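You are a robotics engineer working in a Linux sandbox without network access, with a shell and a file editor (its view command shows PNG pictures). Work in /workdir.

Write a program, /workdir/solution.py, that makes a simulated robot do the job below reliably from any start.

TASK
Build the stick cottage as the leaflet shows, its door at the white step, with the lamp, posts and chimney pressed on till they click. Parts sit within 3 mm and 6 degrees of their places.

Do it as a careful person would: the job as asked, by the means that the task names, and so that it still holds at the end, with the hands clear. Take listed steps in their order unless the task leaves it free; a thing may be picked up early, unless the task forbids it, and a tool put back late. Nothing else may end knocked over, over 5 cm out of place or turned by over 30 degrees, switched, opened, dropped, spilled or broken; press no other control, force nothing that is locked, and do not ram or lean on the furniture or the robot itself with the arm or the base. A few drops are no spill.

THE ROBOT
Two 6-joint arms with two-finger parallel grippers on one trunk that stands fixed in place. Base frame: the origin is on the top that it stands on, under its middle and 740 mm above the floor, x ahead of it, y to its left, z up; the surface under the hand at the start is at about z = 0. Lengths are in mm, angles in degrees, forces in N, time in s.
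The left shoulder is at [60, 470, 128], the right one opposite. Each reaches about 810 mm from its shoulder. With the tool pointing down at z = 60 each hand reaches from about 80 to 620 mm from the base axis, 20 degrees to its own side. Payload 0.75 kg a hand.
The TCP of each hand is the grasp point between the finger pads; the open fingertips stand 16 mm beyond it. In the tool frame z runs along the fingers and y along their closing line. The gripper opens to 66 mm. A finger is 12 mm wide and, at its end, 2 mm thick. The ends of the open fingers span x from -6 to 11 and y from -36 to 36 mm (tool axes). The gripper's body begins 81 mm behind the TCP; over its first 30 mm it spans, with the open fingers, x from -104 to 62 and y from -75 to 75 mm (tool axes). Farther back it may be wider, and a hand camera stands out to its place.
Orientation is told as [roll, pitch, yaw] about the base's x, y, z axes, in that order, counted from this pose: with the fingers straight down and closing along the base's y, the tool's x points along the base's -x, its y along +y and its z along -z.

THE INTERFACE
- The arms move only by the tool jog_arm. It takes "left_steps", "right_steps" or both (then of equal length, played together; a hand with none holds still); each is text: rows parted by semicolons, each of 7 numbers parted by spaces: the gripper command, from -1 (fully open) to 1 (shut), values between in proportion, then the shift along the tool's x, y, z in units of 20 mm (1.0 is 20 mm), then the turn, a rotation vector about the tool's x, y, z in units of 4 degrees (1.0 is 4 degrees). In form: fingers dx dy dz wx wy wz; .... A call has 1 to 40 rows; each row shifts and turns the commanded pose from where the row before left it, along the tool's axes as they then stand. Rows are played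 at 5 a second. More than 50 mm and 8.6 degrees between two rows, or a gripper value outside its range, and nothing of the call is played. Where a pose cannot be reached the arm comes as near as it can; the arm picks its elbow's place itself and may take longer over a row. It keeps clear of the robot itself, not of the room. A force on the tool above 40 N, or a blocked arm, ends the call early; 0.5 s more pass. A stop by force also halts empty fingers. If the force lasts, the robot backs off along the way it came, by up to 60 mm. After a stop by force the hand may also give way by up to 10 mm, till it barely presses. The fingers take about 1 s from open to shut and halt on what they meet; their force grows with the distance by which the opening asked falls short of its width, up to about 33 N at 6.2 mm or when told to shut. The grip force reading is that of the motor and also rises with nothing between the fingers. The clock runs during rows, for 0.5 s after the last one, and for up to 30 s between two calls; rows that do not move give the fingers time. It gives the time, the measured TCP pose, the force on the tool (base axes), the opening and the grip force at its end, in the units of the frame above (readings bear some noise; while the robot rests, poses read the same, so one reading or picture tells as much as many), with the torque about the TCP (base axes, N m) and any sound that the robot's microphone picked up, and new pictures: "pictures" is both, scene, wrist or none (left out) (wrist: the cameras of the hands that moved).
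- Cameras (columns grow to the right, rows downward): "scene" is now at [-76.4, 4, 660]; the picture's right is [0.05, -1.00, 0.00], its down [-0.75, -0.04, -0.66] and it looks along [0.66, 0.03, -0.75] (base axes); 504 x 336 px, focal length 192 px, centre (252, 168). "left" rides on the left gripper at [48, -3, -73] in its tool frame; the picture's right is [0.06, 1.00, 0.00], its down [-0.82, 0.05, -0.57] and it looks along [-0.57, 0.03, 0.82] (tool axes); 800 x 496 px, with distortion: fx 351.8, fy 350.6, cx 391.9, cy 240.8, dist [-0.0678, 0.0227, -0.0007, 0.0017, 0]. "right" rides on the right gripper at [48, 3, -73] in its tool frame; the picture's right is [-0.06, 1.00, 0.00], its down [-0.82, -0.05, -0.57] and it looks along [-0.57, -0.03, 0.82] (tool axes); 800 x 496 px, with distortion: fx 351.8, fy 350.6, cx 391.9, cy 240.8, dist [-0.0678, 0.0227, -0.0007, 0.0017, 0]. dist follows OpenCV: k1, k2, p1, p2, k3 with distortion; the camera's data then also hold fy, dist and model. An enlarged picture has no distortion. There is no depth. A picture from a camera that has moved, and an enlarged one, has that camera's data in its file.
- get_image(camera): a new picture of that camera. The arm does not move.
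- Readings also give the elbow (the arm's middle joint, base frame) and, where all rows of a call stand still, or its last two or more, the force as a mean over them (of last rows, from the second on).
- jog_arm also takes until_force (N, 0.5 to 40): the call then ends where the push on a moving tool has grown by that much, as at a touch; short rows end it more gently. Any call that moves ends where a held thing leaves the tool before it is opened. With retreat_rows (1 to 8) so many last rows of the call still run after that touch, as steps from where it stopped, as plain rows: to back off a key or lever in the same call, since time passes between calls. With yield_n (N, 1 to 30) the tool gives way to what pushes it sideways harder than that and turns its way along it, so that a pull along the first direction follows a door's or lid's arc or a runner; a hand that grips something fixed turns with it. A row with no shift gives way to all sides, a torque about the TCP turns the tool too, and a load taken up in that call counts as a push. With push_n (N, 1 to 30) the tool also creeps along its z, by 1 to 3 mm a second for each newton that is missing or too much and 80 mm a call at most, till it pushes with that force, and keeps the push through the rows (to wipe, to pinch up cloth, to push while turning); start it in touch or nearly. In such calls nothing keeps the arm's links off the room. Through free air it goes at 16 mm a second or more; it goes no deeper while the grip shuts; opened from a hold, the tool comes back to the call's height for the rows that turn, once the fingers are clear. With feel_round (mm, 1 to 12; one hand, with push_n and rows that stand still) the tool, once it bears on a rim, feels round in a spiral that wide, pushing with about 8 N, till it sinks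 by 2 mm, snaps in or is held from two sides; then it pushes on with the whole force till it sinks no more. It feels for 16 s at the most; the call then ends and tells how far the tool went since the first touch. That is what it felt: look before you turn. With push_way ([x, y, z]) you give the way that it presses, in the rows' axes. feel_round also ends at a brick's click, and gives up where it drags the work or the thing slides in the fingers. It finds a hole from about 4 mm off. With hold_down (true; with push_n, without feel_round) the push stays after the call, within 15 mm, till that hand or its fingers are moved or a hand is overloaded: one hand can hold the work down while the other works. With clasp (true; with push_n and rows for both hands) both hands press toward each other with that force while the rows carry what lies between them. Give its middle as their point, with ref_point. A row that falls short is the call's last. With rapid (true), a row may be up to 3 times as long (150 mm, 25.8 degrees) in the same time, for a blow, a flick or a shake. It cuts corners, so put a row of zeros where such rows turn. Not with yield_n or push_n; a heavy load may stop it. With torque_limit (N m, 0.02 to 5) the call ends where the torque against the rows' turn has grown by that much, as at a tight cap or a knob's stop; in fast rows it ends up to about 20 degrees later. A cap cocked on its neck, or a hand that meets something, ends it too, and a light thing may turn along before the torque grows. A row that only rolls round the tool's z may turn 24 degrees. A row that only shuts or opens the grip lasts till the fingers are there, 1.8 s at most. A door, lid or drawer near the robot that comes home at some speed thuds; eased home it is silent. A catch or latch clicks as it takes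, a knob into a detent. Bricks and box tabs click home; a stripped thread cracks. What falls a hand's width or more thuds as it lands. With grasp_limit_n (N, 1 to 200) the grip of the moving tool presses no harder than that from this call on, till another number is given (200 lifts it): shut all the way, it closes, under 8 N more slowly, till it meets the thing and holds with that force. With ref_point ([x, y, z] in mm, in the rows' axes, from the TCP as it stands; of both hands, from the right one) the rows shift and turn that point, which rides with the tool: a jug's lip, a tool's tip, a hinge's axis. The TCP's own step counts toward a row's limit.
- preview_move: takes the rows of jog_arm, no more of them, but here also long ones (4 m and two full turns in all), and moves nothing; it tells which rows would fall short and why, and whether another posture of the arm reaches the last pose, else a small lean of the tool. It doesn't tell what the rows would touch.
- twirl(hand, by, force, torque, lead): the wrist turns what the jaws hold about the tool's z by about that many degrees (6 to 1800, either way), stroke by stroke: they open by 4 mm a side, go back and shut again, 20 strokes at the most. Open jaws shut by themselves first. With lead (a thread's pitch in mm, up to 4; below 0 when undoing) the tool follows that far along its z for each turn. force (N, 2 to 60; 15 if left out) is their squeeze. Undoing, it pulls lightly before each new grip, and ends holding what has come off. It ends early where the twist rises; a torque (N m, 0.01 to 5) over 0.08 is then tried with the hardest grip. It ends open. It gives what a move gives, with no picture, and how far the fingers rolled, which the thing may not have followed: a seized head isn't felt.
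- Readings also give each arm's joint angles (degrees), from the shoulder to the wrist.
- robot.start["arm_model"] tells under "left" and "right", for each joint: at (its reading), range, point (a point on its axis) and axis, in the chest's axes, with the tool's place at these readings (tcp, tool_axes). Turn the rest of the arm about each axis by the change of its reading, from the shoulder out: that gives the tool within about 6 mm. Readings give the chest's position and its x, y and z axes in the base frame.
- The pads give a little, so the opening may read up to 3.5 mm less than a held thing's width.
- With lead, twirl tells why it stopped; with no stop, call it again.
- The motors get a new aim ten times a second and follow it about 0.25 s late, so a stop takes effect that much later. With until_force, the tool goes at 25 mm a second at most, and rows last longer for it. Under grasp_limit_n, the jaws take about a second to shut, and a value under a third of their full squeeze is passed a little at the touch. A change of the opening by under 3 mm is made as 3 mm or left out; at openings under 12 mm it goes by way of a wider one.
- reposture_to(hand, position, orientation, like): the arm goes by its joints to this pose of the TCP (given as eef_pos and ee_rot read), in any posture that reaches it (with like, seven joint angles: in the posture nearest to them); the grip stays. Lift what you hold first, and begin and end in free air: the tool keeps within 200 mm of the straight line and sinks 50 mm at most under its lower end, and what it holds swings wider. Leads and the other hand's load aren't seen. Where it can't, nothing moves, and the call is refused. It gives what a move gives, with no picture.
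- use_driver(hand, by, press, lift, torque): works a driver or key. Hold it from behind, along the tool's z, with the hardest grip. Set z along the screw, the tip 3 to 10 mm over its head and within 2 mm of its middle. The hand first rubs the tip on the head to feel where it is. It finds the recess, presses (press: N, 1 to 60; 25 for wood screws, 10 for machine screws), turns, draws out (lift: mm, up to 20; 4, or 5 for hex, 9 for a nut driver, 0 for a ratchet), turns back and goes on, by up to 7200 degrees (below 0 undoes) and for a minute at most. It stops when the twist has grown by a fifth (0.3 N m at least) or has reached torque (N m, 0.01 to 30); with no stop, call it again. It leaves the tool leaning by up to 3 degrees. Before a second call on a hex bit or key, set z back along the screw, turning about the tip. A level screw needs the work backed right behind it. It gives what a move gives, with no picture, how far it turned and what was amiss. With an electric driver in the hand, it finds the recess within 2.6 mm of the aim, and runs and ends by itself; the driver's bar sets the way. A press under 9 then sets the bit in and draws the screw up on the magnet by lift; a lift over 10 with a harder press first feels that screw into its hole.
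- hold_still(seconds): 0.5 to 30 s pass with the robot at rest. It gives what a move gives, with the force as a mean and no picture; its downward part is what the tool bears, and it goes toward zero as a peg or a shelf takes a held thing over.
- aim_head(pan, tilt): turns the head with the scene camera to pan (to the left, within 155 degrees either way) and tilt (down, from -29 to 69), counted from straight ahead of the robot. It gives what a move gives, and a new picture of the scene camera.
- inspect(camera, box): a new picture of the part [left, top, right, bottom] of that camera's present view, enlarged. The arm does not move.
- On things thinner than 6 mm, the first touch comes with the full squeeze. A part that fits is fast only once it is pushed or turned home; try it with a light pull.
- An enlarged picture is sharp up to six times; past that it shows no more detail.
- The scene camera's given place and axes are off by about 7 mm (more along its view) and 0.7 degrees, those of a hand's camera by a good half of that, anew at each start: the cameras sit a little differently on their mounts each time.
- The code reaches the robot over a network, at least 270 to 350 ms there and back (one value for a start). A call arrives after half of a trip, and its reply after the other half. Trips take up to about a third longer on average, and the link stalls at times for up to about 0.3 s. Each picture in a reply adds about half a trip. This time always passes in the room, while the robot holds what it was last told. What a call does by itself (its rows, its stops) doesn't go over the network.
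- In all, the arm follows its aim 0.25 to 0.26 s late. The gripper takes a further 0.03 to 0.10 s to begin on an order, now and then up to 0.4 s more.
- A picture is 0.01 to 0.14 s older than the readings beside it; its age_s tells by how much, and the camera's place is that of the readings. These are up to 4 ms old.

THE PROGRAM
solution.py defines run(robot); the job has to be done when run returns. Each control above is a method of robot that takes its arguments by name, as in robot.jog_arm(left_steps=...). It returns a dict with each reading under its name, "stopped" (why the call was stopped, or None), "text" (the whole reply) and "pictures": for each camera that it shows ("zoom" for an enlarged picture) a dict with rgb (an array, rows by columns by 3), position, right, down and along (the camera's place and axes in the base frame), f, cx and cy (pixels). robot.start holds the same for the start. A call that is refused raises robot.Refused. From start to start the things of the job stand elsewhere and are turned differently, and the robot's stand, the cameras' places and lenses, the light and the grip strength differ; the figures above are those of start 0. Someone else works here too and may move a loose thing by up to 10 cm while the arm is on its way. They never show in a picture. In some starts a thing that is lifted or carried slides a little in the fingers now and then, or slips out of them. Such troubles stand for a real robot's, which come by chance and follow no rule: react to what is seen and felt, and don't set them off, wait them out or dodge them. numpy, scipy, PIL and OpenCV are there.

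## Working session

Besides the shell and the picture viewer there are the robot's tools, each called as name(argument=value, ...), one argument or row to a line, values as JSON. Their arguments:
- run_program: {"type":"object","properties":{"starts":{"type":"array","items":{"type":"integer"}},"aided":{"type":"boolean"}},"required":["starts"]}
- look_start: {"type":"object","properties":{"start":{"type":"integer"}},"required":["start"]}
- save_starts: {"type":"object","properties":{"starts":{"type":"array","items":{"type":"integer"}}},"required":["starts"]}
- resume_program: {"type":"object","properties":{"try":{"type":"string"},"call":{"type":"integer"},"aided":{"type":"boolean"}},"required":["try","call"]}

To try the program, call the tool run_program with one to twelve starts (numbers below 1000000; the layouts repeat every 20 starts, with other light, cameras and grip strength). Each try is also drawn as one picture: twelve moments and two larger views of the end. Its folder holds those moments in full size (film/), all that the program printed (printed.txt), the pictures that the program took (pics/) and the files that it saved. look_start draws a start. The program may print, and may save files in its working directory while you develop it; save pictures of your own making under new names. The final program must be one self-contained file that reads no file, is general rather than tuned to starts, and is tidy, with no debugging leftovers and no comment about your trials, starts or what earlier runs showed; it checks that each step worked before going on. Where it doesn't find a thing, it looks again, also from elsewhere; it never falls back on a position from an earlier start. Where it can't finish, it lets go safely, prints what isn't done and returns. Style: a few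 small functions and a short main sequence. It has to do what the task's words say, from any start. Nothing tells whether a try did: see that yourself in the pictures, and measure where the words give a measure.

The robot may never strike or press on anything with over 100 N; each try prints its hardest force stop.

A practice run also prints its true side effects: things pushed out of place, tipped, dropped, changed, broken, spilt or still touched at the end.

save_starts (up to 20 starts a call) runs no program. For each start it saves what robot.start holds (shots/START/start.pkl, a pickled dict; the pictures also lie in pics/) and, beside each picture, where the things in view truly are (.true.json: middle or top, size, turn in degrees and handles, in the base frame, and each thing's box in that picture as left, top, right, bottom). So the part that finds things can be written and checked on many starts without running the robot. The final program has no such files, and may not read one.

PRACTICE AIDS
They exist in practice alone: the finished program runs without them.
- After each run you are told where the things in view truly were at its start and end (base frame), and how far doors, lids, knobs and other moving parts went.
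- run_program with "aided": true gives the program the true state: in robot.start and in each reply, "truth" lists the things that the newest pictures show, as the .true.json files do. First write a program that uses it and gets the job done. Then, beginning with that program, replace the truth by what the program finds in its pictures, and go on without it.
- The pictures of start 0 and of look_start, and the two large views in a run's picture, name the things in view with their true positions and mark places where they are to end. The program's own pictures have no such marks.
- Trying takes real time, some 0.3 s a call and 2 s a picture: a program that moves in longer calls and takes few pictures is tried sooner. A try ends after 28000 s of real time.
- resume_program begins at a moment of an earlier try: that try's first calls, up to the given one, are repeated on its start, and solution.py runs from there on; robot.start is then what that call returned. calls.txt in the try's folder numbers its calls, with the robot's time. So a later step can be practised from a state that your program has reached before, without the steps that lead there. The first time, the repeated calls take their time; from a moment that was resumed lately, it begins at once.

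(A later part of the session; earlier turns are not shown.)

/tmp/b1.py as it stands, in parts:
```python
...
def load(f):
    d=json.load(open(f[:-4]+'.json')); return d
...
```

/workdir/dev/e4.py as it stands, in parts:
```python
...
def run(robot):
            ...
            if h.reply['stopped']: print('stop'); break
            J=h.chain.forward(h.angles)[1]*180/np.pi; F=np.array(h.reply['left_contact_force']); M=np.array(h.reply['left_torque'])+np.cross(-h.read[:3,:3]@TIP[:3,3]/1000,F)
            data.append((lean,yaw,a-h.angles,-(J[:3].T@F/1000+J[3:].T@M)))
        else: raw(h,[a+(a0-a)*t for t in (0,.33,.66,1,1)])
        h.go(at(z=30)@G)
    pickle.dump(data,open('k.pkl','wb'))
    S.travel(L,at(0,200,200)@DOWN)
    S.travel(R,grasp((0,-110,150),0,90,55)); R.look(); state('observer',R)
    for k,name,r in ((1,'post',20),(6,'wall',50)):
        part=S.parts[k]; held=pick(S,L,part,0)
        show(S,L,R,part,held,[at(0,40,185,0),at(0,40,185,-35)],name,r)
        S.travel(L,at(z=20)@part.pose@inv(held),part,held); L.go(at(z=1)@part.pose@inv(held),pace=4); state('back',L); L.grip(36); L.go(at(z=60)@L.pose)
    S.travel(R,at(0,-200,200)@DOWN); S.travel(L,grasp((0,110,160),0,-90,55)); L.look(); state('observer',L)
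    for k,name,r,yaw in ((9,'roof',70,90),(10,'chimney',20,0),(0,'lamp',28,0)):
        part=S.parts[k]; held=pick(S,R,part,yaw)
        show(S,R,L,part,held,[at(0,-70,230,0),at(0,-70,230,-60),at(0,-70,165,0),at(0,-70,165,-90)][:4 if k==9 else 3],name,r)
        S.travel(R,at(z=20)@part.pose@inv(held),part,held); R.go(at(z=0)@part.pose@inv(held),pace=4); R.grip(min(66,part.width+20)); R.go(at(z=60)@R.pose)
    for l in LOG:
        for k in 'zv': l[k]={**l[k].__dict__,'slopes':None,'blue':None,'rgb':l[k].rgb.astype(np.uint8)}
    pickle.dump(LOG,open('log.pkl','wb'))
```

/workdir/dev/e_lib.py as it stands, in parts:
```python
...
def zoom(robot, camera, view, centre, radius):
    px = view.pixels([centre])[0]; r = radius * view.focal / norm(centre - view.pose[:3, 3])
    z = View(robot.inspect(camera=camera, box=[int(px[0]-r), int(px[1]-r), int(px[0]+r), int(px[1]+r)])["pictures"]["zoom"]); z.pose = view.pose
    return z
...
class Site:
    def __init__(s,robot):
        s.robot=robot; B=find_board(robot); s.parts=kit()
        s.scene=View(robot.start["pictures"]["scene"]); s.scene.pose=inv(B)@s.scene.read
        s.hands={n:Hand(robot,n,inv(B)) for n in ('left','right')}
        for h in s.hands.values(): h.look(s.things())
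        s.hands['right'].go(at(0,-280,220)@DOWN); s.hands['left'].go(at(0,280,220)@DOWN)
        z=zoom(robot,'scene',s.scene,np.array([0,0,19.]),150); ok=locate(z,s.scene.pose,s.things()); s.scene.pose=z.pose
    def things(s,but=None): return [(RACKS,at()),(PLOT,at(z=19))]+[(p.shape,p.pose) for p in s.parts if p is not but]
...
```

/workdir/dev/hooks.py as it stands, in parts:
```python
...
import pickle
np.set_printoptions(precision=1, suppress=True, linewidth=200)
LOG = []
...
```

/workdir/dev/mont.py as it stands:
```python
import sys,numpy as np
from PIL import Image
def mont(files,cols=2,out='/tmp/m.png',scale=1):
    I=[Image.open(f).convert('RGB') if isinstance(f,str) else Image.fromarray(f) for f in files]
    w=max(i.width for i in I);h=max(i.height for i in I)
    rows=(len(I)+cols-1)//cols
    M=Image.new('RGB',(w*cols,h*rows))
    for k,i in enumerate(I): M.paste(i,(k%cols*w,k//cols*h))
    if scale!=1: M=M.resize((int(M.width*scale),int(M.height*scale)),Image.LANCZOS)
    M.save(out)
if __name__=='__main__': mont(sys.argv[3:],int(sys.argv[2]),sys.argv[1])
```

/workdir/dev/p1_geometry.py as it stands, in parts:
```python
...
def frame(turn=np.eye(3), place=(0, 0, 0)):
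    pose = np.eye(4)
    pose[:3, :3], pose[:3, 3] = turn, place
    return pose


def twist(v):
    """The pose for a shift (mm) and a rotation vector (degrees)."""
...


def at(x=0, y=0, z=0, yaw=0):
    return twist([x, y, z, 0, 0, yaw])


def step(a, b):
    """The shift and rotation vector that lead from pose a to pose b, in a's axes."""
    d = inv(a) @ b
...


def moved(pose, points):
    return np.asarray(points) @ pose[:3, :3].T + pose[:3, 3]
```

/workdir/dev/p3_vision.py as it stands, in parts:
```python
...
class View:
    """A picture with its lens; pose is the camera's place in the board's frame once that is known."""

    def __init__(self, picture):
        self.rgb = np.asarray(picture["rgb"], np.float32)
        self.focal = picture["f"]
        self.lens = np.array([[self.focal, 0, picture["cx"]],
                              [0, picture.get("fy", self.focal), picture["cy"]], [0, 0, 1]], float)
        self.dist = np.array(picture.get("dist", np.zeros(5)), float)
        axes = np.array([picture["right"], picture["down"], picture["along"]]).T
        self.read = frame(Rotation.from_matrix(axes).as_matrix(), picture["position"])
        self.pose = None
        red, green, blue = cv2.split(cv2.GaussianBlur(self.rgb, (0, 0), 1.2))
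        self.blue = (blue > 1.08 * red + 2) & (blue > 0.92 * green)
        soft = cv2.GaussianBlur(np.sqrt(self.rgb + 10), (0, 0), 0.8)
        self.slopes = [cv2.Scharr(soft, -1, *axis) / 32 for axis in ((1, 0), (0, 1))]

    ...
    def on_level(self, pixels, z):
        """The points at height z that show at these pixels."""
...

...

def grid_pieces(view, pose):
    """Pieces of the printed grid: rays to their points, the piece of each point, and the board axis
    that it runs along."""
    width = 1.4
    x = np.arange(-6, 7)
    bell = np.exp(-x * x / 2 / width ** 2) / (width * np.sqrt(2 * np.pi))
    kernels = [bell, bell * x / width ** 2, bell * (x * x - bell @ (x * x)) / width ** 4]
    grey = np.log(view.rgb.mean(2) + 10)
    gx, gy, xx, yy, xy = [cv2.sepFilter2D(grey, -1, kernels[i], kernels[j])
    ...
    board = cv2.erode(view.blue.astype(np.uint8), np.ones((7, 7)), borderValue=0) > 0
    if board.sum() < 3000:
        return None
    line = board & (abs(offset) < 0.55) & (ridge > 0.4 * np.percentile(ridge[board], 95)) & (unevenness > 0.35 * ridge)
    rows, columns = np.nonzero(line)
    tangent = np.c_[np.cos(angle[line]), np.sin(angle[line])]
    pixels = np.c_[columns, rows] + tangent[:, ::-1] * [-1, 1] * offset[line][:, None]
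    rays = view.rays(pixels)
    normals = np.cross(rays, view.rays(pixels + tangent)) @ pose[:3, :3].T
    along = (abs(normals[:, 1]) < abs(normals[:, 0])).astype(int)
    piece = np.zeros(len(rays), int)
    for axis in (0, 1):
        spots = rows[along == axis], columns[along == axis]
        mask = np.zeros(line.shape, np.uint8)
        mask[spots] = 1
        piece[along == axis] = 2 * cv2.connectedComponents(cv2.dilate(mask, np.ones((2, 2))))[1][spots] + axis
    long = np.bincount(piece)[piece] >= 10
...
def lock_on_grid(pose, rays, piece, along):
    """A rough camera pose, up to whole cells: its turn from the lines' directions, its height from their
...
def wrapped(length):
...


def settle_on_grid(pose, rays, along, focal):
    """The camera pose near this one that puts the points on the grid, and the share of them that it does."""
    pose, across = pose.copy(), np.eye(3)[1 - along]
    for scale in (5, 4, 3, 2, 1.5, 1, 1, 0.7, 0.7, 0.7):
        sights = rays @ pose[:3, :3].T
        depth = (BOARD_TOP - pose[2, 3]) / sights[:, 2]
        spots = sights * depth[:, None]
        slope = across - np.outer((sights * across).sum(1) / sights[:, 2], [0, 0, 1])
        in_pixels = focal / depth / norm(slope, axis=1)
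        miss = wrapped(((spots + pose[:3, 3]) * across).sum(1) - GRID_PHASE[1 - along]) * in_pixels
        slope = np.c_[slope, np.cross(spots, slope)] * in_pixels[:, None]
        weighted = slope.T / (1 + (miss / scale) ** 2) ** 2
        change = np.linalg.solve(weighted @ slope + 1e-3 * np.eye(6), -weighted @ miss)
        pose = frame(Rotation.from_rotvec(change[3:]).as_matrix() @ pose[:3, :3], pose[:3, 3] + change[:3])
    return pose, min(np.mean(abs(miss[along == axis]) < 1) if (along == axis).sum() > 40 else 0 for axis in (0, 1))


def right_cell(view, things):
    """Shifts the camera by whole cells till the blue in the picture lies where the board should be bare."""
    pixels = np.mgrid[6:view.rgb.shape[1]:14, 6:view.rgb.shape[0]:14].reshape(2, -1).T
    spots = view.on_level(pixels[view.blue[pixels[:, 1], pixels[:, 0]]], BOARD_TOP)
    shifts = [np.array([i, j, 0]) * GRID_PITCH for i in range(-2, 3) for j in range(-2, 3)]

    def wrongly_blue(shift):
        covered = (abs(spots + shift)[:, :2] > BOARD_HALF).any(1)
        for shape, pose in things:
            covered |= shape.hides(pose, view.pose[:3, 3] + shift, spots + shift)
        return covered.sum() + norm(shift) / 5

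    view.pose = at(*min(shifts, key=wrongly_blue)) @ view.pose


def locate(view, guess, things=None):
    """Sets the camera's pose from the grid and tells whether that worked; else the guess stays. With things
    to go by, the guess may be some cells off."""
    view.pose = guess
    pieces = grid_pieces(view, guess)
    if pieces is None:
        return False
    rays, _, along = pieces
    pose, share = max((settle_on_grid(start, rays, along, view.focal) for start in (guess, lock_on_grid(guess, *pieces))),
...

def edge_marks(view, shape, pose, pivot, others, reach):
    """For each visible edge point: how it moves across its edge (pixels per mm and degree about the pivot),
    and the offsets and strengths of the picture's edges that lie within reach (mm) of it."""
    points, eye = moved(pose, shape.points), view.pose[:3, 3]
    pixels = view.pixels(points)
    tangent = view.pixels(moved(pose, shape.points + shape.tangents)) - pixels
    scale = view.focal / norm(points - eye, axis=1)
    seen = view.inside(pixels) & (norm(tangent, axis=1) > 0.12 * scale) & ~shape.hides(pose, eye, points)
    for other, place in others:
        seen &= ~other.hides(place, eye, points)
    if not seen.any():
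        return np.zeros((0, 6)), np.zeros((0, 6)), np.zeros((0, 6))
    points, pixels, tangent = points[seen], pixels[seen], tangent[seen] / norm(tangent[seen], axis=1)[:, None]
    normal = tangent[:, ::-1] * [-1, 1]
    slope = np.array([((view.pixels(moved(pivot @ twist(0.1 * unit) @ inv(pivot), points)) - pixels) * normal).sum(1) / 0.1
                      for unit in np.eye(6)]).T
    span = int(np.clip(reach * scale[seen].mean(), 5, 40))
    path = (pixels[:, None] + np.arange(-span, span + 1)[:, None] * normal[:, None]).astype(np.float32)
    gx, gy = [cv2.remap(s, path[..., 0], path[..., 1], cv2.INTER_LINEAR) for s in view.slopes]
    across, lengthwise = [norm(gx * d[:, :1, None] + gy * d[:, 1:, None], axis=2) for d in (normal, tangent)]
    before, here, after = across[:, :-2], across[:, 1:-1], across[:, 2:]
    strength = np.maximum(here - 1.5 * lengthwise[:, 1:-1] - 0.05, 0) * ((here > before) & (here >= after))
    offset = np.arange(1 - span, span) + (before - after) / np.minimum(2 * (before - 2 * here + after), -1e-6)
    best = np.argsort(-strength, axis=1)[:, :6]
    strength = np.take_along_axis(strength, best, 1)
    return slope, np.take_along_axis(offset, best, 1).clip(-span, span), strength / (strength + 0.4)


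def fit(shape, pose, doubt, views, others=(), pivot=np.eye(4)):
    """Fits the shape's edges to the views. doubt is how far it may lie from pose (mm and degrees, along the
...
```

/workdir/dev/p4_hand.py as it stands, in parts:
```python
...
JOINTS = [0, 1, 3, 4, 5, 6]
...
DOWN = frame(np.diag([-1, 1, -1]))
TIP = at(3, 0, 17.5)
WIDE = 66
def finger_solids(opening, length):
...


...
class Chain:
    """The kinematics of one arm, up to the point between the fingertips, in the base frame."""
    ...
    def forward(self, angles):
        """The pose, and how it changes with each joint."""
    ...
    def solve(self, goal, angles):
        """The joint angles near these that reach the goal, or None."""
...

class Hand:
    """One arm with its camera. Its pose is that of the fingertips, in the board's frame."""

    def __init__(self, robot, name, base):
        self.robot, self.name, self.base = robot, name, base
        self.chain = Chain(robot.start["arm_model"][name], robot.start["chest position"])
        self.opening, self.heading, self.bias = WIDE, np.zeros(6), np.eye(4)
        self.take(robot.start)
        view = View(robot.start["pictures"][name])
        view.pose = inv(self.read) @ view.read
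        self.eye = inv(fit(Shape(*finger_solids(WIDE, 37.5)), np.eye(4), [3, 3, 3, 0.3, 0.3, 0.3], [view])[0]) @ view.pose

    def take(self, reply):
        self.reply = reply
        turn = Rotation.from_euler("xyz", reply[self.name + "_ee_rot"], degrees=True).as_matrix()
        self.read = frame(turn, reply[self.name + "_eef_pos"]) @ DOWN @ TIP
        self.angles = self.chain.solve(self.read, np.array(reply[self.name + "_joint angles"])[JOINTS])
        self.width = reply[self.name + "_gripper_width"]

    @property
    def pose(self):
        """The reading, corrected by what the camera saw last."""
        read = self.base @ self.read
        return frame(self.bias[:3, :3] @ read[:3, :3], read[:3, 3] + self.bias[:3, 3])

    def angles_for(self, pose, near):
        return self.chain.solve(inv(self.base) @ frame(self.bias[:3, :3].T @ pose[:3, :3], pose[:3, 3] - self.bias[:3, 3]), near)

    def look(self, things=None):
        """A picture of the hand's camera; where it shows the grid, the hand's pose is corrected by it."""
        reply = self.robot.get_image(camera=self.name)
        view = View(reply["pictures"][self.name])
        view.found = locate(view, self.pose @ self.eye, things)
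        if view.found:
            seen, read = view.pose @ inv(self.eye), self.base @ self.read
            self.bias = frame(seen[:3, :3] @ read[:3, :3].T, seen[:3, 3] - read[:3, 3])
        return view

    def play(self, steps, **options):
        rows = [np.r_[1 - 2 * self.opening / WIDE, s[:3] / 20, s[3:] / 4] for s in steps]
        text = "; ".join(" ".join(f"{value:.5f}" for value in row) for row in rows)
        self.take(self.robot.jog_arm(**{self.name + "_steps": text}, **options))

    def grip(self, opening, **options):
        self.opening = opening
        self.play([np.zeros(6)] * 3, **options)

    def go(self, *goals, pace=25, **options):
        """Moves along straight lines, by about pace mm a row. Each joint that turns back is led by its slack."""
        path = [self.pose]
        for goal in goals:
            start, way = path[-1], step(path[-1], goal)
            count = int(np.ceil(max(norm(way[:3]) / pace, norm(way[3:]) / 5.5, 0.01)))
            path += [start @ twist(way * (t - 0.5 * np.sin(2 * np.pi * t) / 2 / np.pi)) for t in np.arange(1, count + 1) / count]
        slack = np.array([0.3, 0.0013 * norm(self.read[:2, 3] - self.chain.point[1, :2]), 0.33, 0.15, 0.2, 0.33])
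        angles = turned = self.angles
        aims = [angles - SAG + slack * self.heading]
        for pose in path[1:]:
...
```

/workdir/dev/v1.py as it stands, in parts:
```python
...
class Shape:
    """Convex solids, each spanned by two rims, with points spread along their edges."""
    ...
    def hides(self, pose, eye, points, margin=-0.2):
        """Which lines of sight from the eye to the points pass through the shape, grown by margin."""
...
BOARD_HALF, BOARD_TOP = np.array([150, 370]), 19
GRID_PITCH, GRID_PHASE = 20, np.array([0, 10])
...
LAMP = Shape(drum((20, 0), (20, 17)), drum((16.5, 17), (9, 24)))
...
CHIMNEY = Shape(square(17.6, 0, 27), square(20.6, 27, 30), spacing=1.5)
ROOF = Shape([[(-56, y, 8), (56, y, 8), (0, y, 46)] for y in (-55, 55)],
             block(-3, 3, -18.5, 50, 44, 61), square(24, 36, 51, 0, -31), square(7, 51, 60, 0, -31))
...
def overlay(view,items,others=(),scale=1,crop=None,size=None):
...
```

```bash
cd /workdir; python3 - <<'E'
s=open('dev/p3_vision.py').read()
a=s.index('def settle_on_grid'); b=s.index('def edge_marks')
s=s[:a]+'''def settle_on_grid(pose, rays, along, focal):
    """The camera pose near this one that puts the points on the grid, the share of them that it does, and
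    its covariance (mm and degrees, in the board's axes)."""
    across = np.eye(3)[1 - along]
    for scale in (5, 4, 3, 2, 1.5, 1, 1, 0.7, 0.7, 0.7):
        sights = rays @ pose[:3, :3].T
        depth = (BOARD_TOP - pose[2, 3]) / sights[:, 2]
        spots = sights * depth[:, None]
        slope = across - np.outer((sights * across).sum(1) / sights[:, 2], [0, 0, 1])
        in_pixels = focal / depth / norm(slope, axis=1)
        miss = wrapped(((spots + pose[:3, 3]) * across).sum(1) - GRID_PHASE[1 - along]) * in_pixels
        slope = np.c_[slope, np.radians(np.cross(spots, slope))] * in_pixels[:, None]
        weighted = slope.T / (1 + (miss / scale) ** 2) ** 2
        spread = inv(weighted @ slope + 1e-3 * np.eye(6))
        pose = shifted(pose, -spread @ weighted @ miss)
    share = min(np.mean(abs(miss[along == axis]) < 1) if (along == axis).sum() > 40 else 0 for axis in (0, 1))
    return pose, share, 10 * spread


def right_cell(view, things):
    """The shift by whole cells after which the blue in the picture lies where the board should be bare."""
    pixels = np.mgrid[6:view.rgb.shape[1]:14, 6:view.rgb.shape[0]:14].reshape(2, -1).T
    spots = view.on_level(pixels[view.blue[pixels[:, 1], pixels[:, 0]]], BOARD_TOP)

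    def wrongly_blue(shift):
        covered = (abs(spots + shift)[:, :2] > BOARD_HALF).any(1)
        for shape, pose in things:
            covered |= shape.hides(pose, view.pose[:3, 3] + shift, spots + shift)
        return covered.sum() + norm(shift) / 5

    return min((np.array([i, j, 0]) * GRID_PITCH for i in range(-2, 3) for j in range(-2, 3)), key=wrongly_blue)


def locate(view, things=None):
    """Corrects the camera's pose by the grid and gives its covariance, or None if the grid isn't made out.
    With things to go by, the pose may be some cells off beforehand."""
    pieces = grid_pieces(view)
    if pieces is None:
        return None
    rays, _, along = pieces
    pose, share, spread = settle_on_grid(lock_on_grid(view.pose, *pieces) if things else view.pose, rays, along, view.focal)
    if share < 0.8 or norm(step(view.pose, pose)[3:]) > 12:
        return None
    view.pose = pose
    if things:
        view.pose = at(*right_cell(view, things)) @ pose
    return spread


'''+s[b:]
s=s.replace("def grid_pieces(view, pose):","def grid_pieces(view):").replace("view.rays(pixels + tangent)) @ pose[:3, :3].T","view.rays(pixels + tangent)) @ view.pose[:3, :3].T")
s=s.replace('''    def __init__(self, picture):''','''    def __init__(self, picture, pose=None):''').replace("        self.pose = None\n","        self.pose = self.read if pose is None else pose\n")
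open('dev/p3_vision.py','w').write(s)
s=open('dev/p1_geometry.py').read()
s=s.replace('''def moved(''','''def apart(a, b):
    """The same in the axes that both poses are given in."""
    return (step(a, b).reshape(2, 3) @ a[:3, :3].T).ravel()


def shifted(pose, change):
    """The pose shifted, and turned about its own origin, along the axes that it is given in."""
    return frame(twist(change)[:3, :3] @ pose[:3, :3], pose[:3, 3] + change[:3])


def moved(''')
open('dev/p1_geometry.py','w').write(s)
s=open('dev/p4_hand.py').read()
s=s.replace("TIP = at(3, 0, 17.5)","TIP = at(3.3, 0, 16.4)")
a=s.index('class Hand'); b=s.index('    def play(')
s=s[:a]+'''class Hand:
    """One arm with its camera. Its pose is that of the fingertips, in the board's frame. The errors of its
    six joint readings and of the board's place are learnt from every picture of the grid."""

    def __init__(self, robot, name, base):
        self.robot, self.name, self.base = robot, name, base
        self.chain = Chain(robot.start["arm_model"][name], robot.start["chest position"])
        self.opening, self.heading = WIDE, np.zeros(6)
        self.errors, self.doubt = np.zeros(9), np.diag([2, 0.7, 0.7, 3, 3, 3, 10, 10, 1]) ** 2
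        self.take(robot.start)
        view = View(robot.start["pictures"][name])
        view.pose = inv(self.read) @ view.read
        self.eye = inv(fit(Shape(*finger_solids(WIDE, 37.5)), np.eye(4), [3, 3, 3, 0.3, 0.3, 0.3], [view])[0]) @ view.pose

    def take(self, reply):
        self.reply, self.width = reply, reply[self.name + "_gripper_width"]
        turn = Rotation.from_euler("xyz", reply[self.name + "_ee_rot"], degrees=True).as_matrix()
        self.read = frame(turn, reply[self.name + "_eef_pos"]) @ DOWN @ TIP
        joints = np.array(reply[self.name + "_joint angles"])[JOINTS]
        finer = self.chain.solve(self.read, joints)
        self.angles = joints if finer is None else finer
        self.pose = self.pose_with(self.errors)

    def pose_with(self, errors):
        return at(*errors[6:]) @ self.base @ self.chain.forward(self.angles + errors[:6])[0]

    def angles_for(self, pose, near):
        angles = self.chain.solve(inv(at(*self.errors[6:]) @ self.base) @ pose, near + self.errors[:6])
        return None if angles is None else angles - self.errors[:6]

    def look(self, things=None):
        """A picture of the hand's camera, whose grid corrects the errors."""
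        camera = self.pose @ self.eye
        view = View(self.robot.get_image(camera=self.name)["pictures"][self.name], camera)
        spread = locate(view, things)
        view.found = spread is not None  #dbg
        if spread is not None:
            miss = apart(camera, view.pose)
            slope = np.array([apart(camera, self.pose_with(self.errors + 0.01 * unit) @ self.eye) for unit in np.eye(9)]).T / 0.01
            weight = inv(slope @ self.doubt @ slope.T + spread + np.diag([0.2] * 3 + [0.06] * 3) ** 2)
            print('      look', self.name, miss, np.sqrt(np.diag(spread)), round(miss @ weight @ miss, 1))  #dbg
            if miss @ weight @ miss < 150:
                gain = self.doubt @ slope.T @ weight
                self.errors = self.errors + gain @ miss
                self.doubt = self.doubt - gain @ slope @ self.doubt + np.diag([0.01] * 3 + [0.03] * 3 + [0.1] * 3) ** 2
                self.pose = self.pose_with(self.errors)
        view.pose = self.pose @ self.eye
        return view

'''+s[b:]
open('dev/p4_hand.py','w').write(s)
s=open('dev/e_lib.py').read()
s=s.replace("ok=locate(z,s.scene.pose,s.things())","ok=locate(z,s.things())").replace("260,8)","330,8)")
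s=s.replace("box=[int(px[0]-r), int(px[1]-r), int(px[0]+r), int(px[1]+r)]","box=[int(x) for x in np.clip(np.r_[px-r,px+r],0,view.rgb.shape[1::-1]*2)]")
open('dev/e_lib.py','w').write(s)
s=open('dev/e4.py').read()
s=s.replace("for k,name,r in ((1,'post',20),(6,'wall',50)):","for k,name,r in ((5,'plain',50),):")
s=s.replace("at(0,-70,230,0),at(0,-70,230,-60),","at(0,-80,230,0),at(-30,-80,230,-60),")
open('dev/e4.py','w').write(s)
E
./mk hooks.py e_lib.py e4.py; sed -i 's/^np.set_printoptions(precision=1/np.set_printoptions(precision=2/' dev/hooks.py
```

```text
(no output)
```

run_program(
  starts=[5],
  aided=true,
)

```text
start 5: the program ran to its end; ended at 207 s after 112 calls; force stops 0; side effects: none; picture: runs/016_start5/film.png
truly, at the start (base frame, mm): cottage plot middle [264.0, -20.0, 29.0], turned -90.0 degrees; plain wall middle [326.0, 285.0, 54.0], turned 0.0 degrees; window wall middle [209.0, 225.0, 54.0], turned 0.0 degrees; window wall middle [326.0, -335.0, 54.0], turned 0.0 degrees; door wall middle [209.0, -335.0, 54.0], turned 0.0 degrees; cottage roof middle [309.0, -215.0, 50.0], turned -90.0 degrees; battery puck lamp middle [174.0, -170.0, 32.0], turned -90.0 degrees; grooved post middle [219.0, 105.0, 59.0], turned -90.0 degrees; grooved post middle [309.0, 105.0, 59.0], turned -90.0 degrees; grooved post middle [219.0, 160.0, 59.0], turned -90.0 degrees; grooved post middle [309.0, 160.0, 59.0], turned -90.0 degrees; chimney stack middle [174.0, -255.0, 34.0], turned -90.0 degrees; blue craft board middle [264.0, -20.0, 16.0], turned -90.0 degrees; stick cottage leaflet middle [546.0, -7.0, 133.0], turned -91.0 degrees
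truly, at the end (base frame, mm): cottage plot middle [264.0, -20.0, 29.0], turned -90.0 degrees; plain wall middle [325.0, 285.0, 54.0], turned 0.0 degrees; window wall middle [209.0, 225.0, 54.0], turned 0.0 degrees; window wall middle [326.0, -335.0, 54.0], turned 0.0 degrees; door wall middle [209.0, -335.0, 54.0], turned 0.0 degrees; cottage roof middle [308.0, -216.0, 50.0], turned -90.0 degrees; battery puck lamp middle [176.0, -173.0, 32.0], turned -90.0 degrees; grooved post middle [219.0, 105.0, 59.0], turned -90.0 degrees; grooved post middle [309.0, 105.0, 59.0], turned -90.0 degrees; grooved post middle [219.0, 160.0, 59.0], turned -90.0 degrees; grooved post middle [309.0, 160.0, 59.0], turned -90.0 degrees; chimney stack middle [172.0, -251.0, 34.0], turned -90.0 degrees; blue craft board middle [264.0, -20.0, 16.0], turned -90.0 degrees; stick cottage leaflet middle [546.0, -7.0, 133.0], turned -91.0 degrees
t=94.4 [-23.38 -74.58 278.8 ] rot [ 0.64 -0.33 30.04] F [5.0, 9.5, 5.5] w 5.1 g 32.8 elbow 56  
      look right [ 0.57 -0.21  0.01  0.12  0.08  0.04] [3.81 1.34 0.42 0.25 0.62 0.15] 0.7
show t=100.6 [  1.2  -65.86 214.02] rot [ 0.17  0.29 90.36] F [4.7, 9.3, 1.8] w 5.1 g 32.8 elbow 66  
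      look right [ 0.1   0.41  0.04 -0.03 -0.12 -0.11] [0.47 0.38 0.17 0.05 0.09 0.02] 3.9
show t=107.7 [  4.12 -69.75 214.09] rot [ 0.37 -0.2   0.38] F [2.0, 3.7, -0.8] w 5.1 g 33.3 elbow 68  
      look right [-0.58  0.42  0.16 -0.03  0.04  0.11] [0.11 0.12 0.07 0.04 0.04 0.02] 5.6
      look right [-0.56  0.02 -0.08  0.05  0.    0.14] [0.07 0.09 0.06 0.04 0.04 0.02] 6.9
closed t=135.4 [ -91.07 -233.54   27.85] rot [ 0.1   0.   -0.03] F [-0.1, 1.6, 4.6] w 17.3 g 32.9 elbow 137  
      look right [-0.15 -0.06  0.06  0.08  0.08  0.07] [0.11 0.1  0.06 0.04 0.07 0.02] 2.9
[ 1.19 -1.52  1.14 -0.12 -0.01  0.01]
      look right [ 0.65 -0.32 -0.14  0.06 -0.05 -0.14] [0.61 0.33 0.2  0.05 0.11 0.02] 6.0
show t=142.7 [  0.37 -81.05 236.45] rot [-0.48  0.48  0.09] F [-5.2, -8.5, -4.7] w 17.3 g 33.1 elbow 65  
      look right [ 0.46  0.3   0.29 -0.17 -0.1  -0.  ] [0.85 0.65 0.31 0.12 0.14 0.04] 6.8
show t=148.3 [-27.73 -75.22 239.72] rot [  0.96  -0.22 -60.17] F [4.8, 8.0, 2.9] w 17.3 g 32.7 elbow 70  
      look right [ 0.32  0.02  0.04  0.02  0.04 -0.09] [0.39 0.24 0.13 0.04 0.09 0.02] 1.7
show t=154.4 [ -2.11 -67.74 172.76] rot [ 0.01  0.37 -0.11] F [3.6, 9.9, 1.9] w 17.3 g 32.2 elbow 76  
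      look right [-0.34  0.39 -0.21 -0.01  0.03  0.03] [0.08 0.1  0.06 0.03 0.03 0.02] 3.6
      look right [-0.24  0.06  0.06  0.02  0.05  0.03] [0.05 0.08 0.05 0.03 0.03 0.02] 1.6
closed t=177.0 [ -91.17 -152.27   24.81] rot [-0.27  0.03  0.05] F [1.1, 0.9, 3.2] w 38.4 g 32.8 elbow 122  
      look right [-0.15  0.07  0.09  0.07  0.06  0.02] [0.06 0.09 0.05 0.04 0.03 0.02] 1.7
[ 1.29  2.2   1.66  0.25 -0.04 -0.05]
      look right [ 0.55 -0.58 -0.07 -0.01  0.01 -0.1 ] [0.7  0.37 0.21 0.05 0.13 0.02] 3.9
show t=183.4 [ -0.23 -83.23 237.16] rot [-0.19  0.17 -0.08] F [-4.8, -7.2, -4.5] w 38.4 g 32.4 elbow 66  
      look right [ 0.5   0.15 -0.26 -0.14 -0.02 -0.05] [0.79 0.58 0.29 0.1  0.13 0.04] 3.4
show t=189.1 [-33.05 -77.96 236.99] rot [ -0.21   0.25 -59.88] F [4.5, 7.8, 3.4] w 38.4 g 32.8 elbow 70  
      look right [ 0.39 -0.05  0.06  0.03  0.17  0.02] [0.44 0.27 0.14 0.04 0.11 0.02] 1.8
show t=195.2 [  1.16 -73.14 167.79] rot [-0.39 -0.17  0.02] F [1.0, 3.3, 1.8] w 38.4 g 32.9 elbow 77
```

```bash
cd /workdir/runs/016_start5; ../../py -c "
from mont import mont
mont(['roof0.png','roof1.png','roof2.png','roof3.png','chimney0.png','chimney1.png','lamp0.png','lamp2.png'],2,'/tmp/a.png')"; head -14 printed.txt | cut -c1-150
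```

```text
      look left [-14.32   5.98  -3.22   0.14  -1.26  -2.96] [1.2  0.37 0.31 0.06 0.24 0.03] 3.0
      look right [-17.83  10.54   1.03   3.96  -0.17  -3.36] [1.18 0.45 0.38 0.07 0.23 0.03] 5.9
      look right [ 1.21  0.99 -0.82  0.08 -0.92 -0.35] [0.88 0.42 0.64 0.13 0.09 0.12] 2.0
observer t=18.3 [   7.33 -107.31  150.76] rot [ 41.62 -44.16  82.32] F [-0.1, 0.7, 3.8] w 66.0 g 0.0 elbow 129  
      look left [-4.66  0.35  0.82 -0.03  0.07  0.18] [0.7  0.38 0.35 0.11 0.2  0.06] 7.4
      look left [ 0.42 -0.04  1.12  0.06  0.1   0.01] [0.61 0.28 0.55 0.12 0.25 0.07] 4.7
closed t=30.6 [ 62.61 305.29  68.57] rot [ 0.01 -0.03 -0.15] F [1.4, -2.1, 4.2] w 2.7 g 32.8 elbow 117  
      look left [ 0.14 -0.11  0.67  0.05  0.04  0.03] [0.52 0.37 0.51 0.17 0.2  0.06] 1.7
[-0.69 -0.26  0.26 -0.    0.02  0.13]
      look left [-1.38  0.88  0.63  0.12 -0.16  0.04] [0.8  0.51 0.34 0.07 0.15 0.03] 10.9
show t=37.9 [  1.02  39.62 232.29] rot [ 0.44 -0.23  0.36] F [-3.9, 11.6, -5.7] w 2.7 g 33.0 elbow 36  
      look left [-0.01  0.21  0.07  0.1  -0.04 -0.05] [1.07 0.45 0.22 0.08 0.19 0.02] 2.5
show t=43.0 [ -0.09  37.67 235.91] rot [ -0.42   0.27 -35.61] F [-6.5, 12.3, -7.3] w 2.7 g 32.6 elbow 33  
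back t=52.2 [ 61.43 305.29  69.43] rot [ 0.01 -0.17  0.33] F [0.8, 2.4, 1.9] w 2.7 g 33.5 elbow 117  
```

View /tmp/a.png

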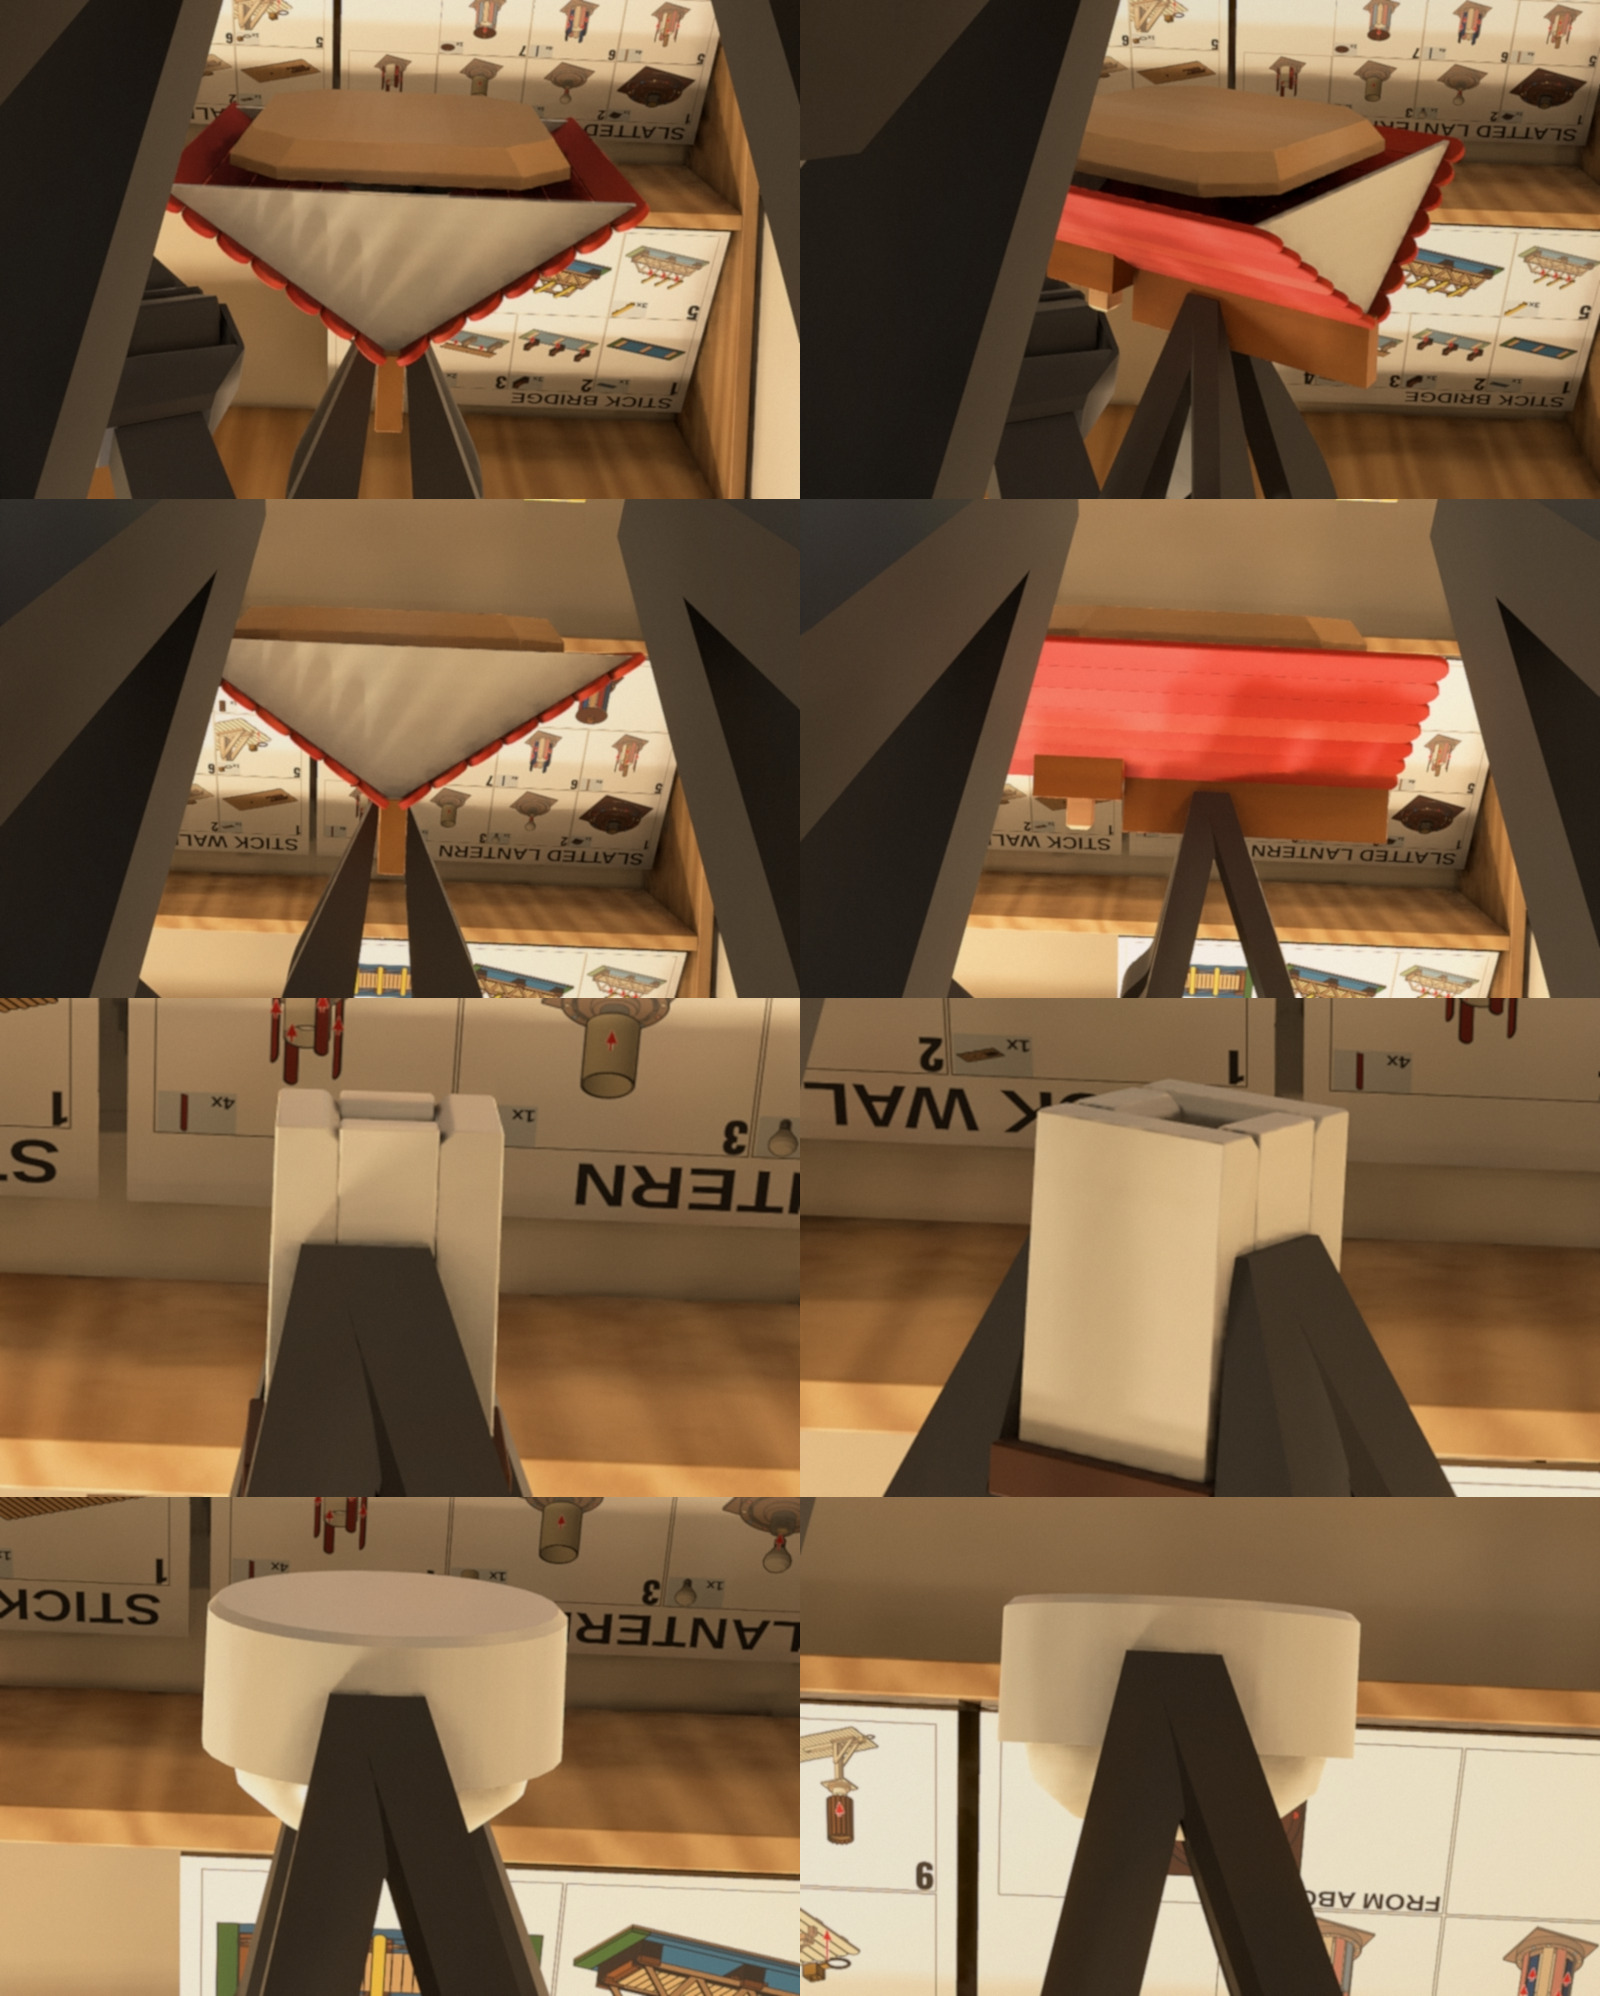

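```bash
cd /workdir; ./mk hooks.py e_lib.py e4.py; cat > /tmp/m1.py <<'E'
from v1 import *; import pickle
from mont import mont
L=pickle.load(open('runs/016_start5/log.pkl','rb'))
def mkview(d):
    v=View(dict(rgb=d['rgb'],f=d['focal'],fy=d['lens'][1,1],cx=d['lens'][0,2],cy=d['lens'][1,2],dist=d['dist'],right=[1,0,0],down=[0,1,0],along=[0,0,1],position=[0,0,0]),d['pose']); return v
def on(v,P,px,axis,val):
    T=inv(P)@v.pose; w=v.rays([px])[0]@T[:3,:3].T; e=T[:3,3]; return (e+w*(val-e[axis])/w[axis]).round(1)
if __name__=='__main__':
  R=[l for l in L if l['name']=='roof']; O=[]
  for l in R[2:]:
    v=mkview(l['z']); O.append(overlay(v,[(ROOF,l['P'])]))
  v=mkview(R[3]['z']); P=R[3]['P']; print((inv(P)@v.pose)[:3,3])
  for n,px,ax,val in (('fin top +y',(1385-800,843-499),0,-3),('fin base +y',(1387-800,789-499),0,-3),('fin top -y',(1123-800,832-499),0,-3),('seat',(1034-800,795-499),0,-12),('seat',(1122-800,797-499),0,-12),('seatlow',(1034-800,755-499),0,-12),('peg',(1066-800,826-499),0,-3.5),('peg',(1092-800,826-499),0,-3.5),('peg top',(1078-800,830-499),0,-2.3),('eave end',(1448-800,668-499),0,-51),('eave',(1200-800,644-499),0,-55.5),('ridge end',(1398-800,783-499),0,-4)):
    print(n,on(v,P,px,ax,val))
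  v=mkview(R[2]['z']); P=R[2]['P']; print((inv(P)@v.pose)[:3,3])
  for n,px,ax,val in (('gable corner',(641,653-499),1,52),('gable apex',(392,800-499),1,52),('gable base',(300,641-499),1,52),('eave outer',(646,659-499),1,52),('fin',(378,874-499),1,52),('fin',(405,874-499),1,52),('plug',(563,645-499),1,33),('plug',(400,616-499),1,40)):
    print(n,on(v,P,px,ax,val))
  for l in R[:1]+R[2:3]+[l for l in L if l['name']=='lamp'][2:]+[l for l in L if l['name']=='chimney'][2:]:
    v=mkview(l['v']); O.append(overlay(v,[({'roof':ROOF,'lamp':LAMP,'chimney':CHIMNEY}[l['name']],l['P'])]))
  mont(O,2,'/tmp/a.png')
E
./py /tmp/m1.py
```

```text
[-278.03   -5.54   10.93]
fin top +y [-3.  52.7 58.9]
fin base +y [-3.  52.5 43.7]
fin top -y [ -3.  -20.9  59.2]
seat [-12.  -44.9  48.7]
seat [-12.  -21.2  48.2]
seatlow [-12.  -45.4  38. ]
peg [ -3.5 -36.8  58.2]
peg [ -3.5 -29.6  57.8]
peg top [ -2.3 -33.6  59.3]
eave end [-51.   55.2   9.3]
eave [-55.5  -2.7   6.7]
ridge end [-4.  55.3 41.8]
[ -8.87 279.02  12.23]
gable corner [53.1 52.   6.1]
gable apex [-3.1 52.  42.7]
gable base [-26.   52.    7.1]
eave outer [54.3 52.   7.4]
fin [-5.5 52.  59.9]
fin [ 0.7 52.  59.7]
plug [38.5 33.   4.5]
plug [-3.  40.  -0.4]
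```

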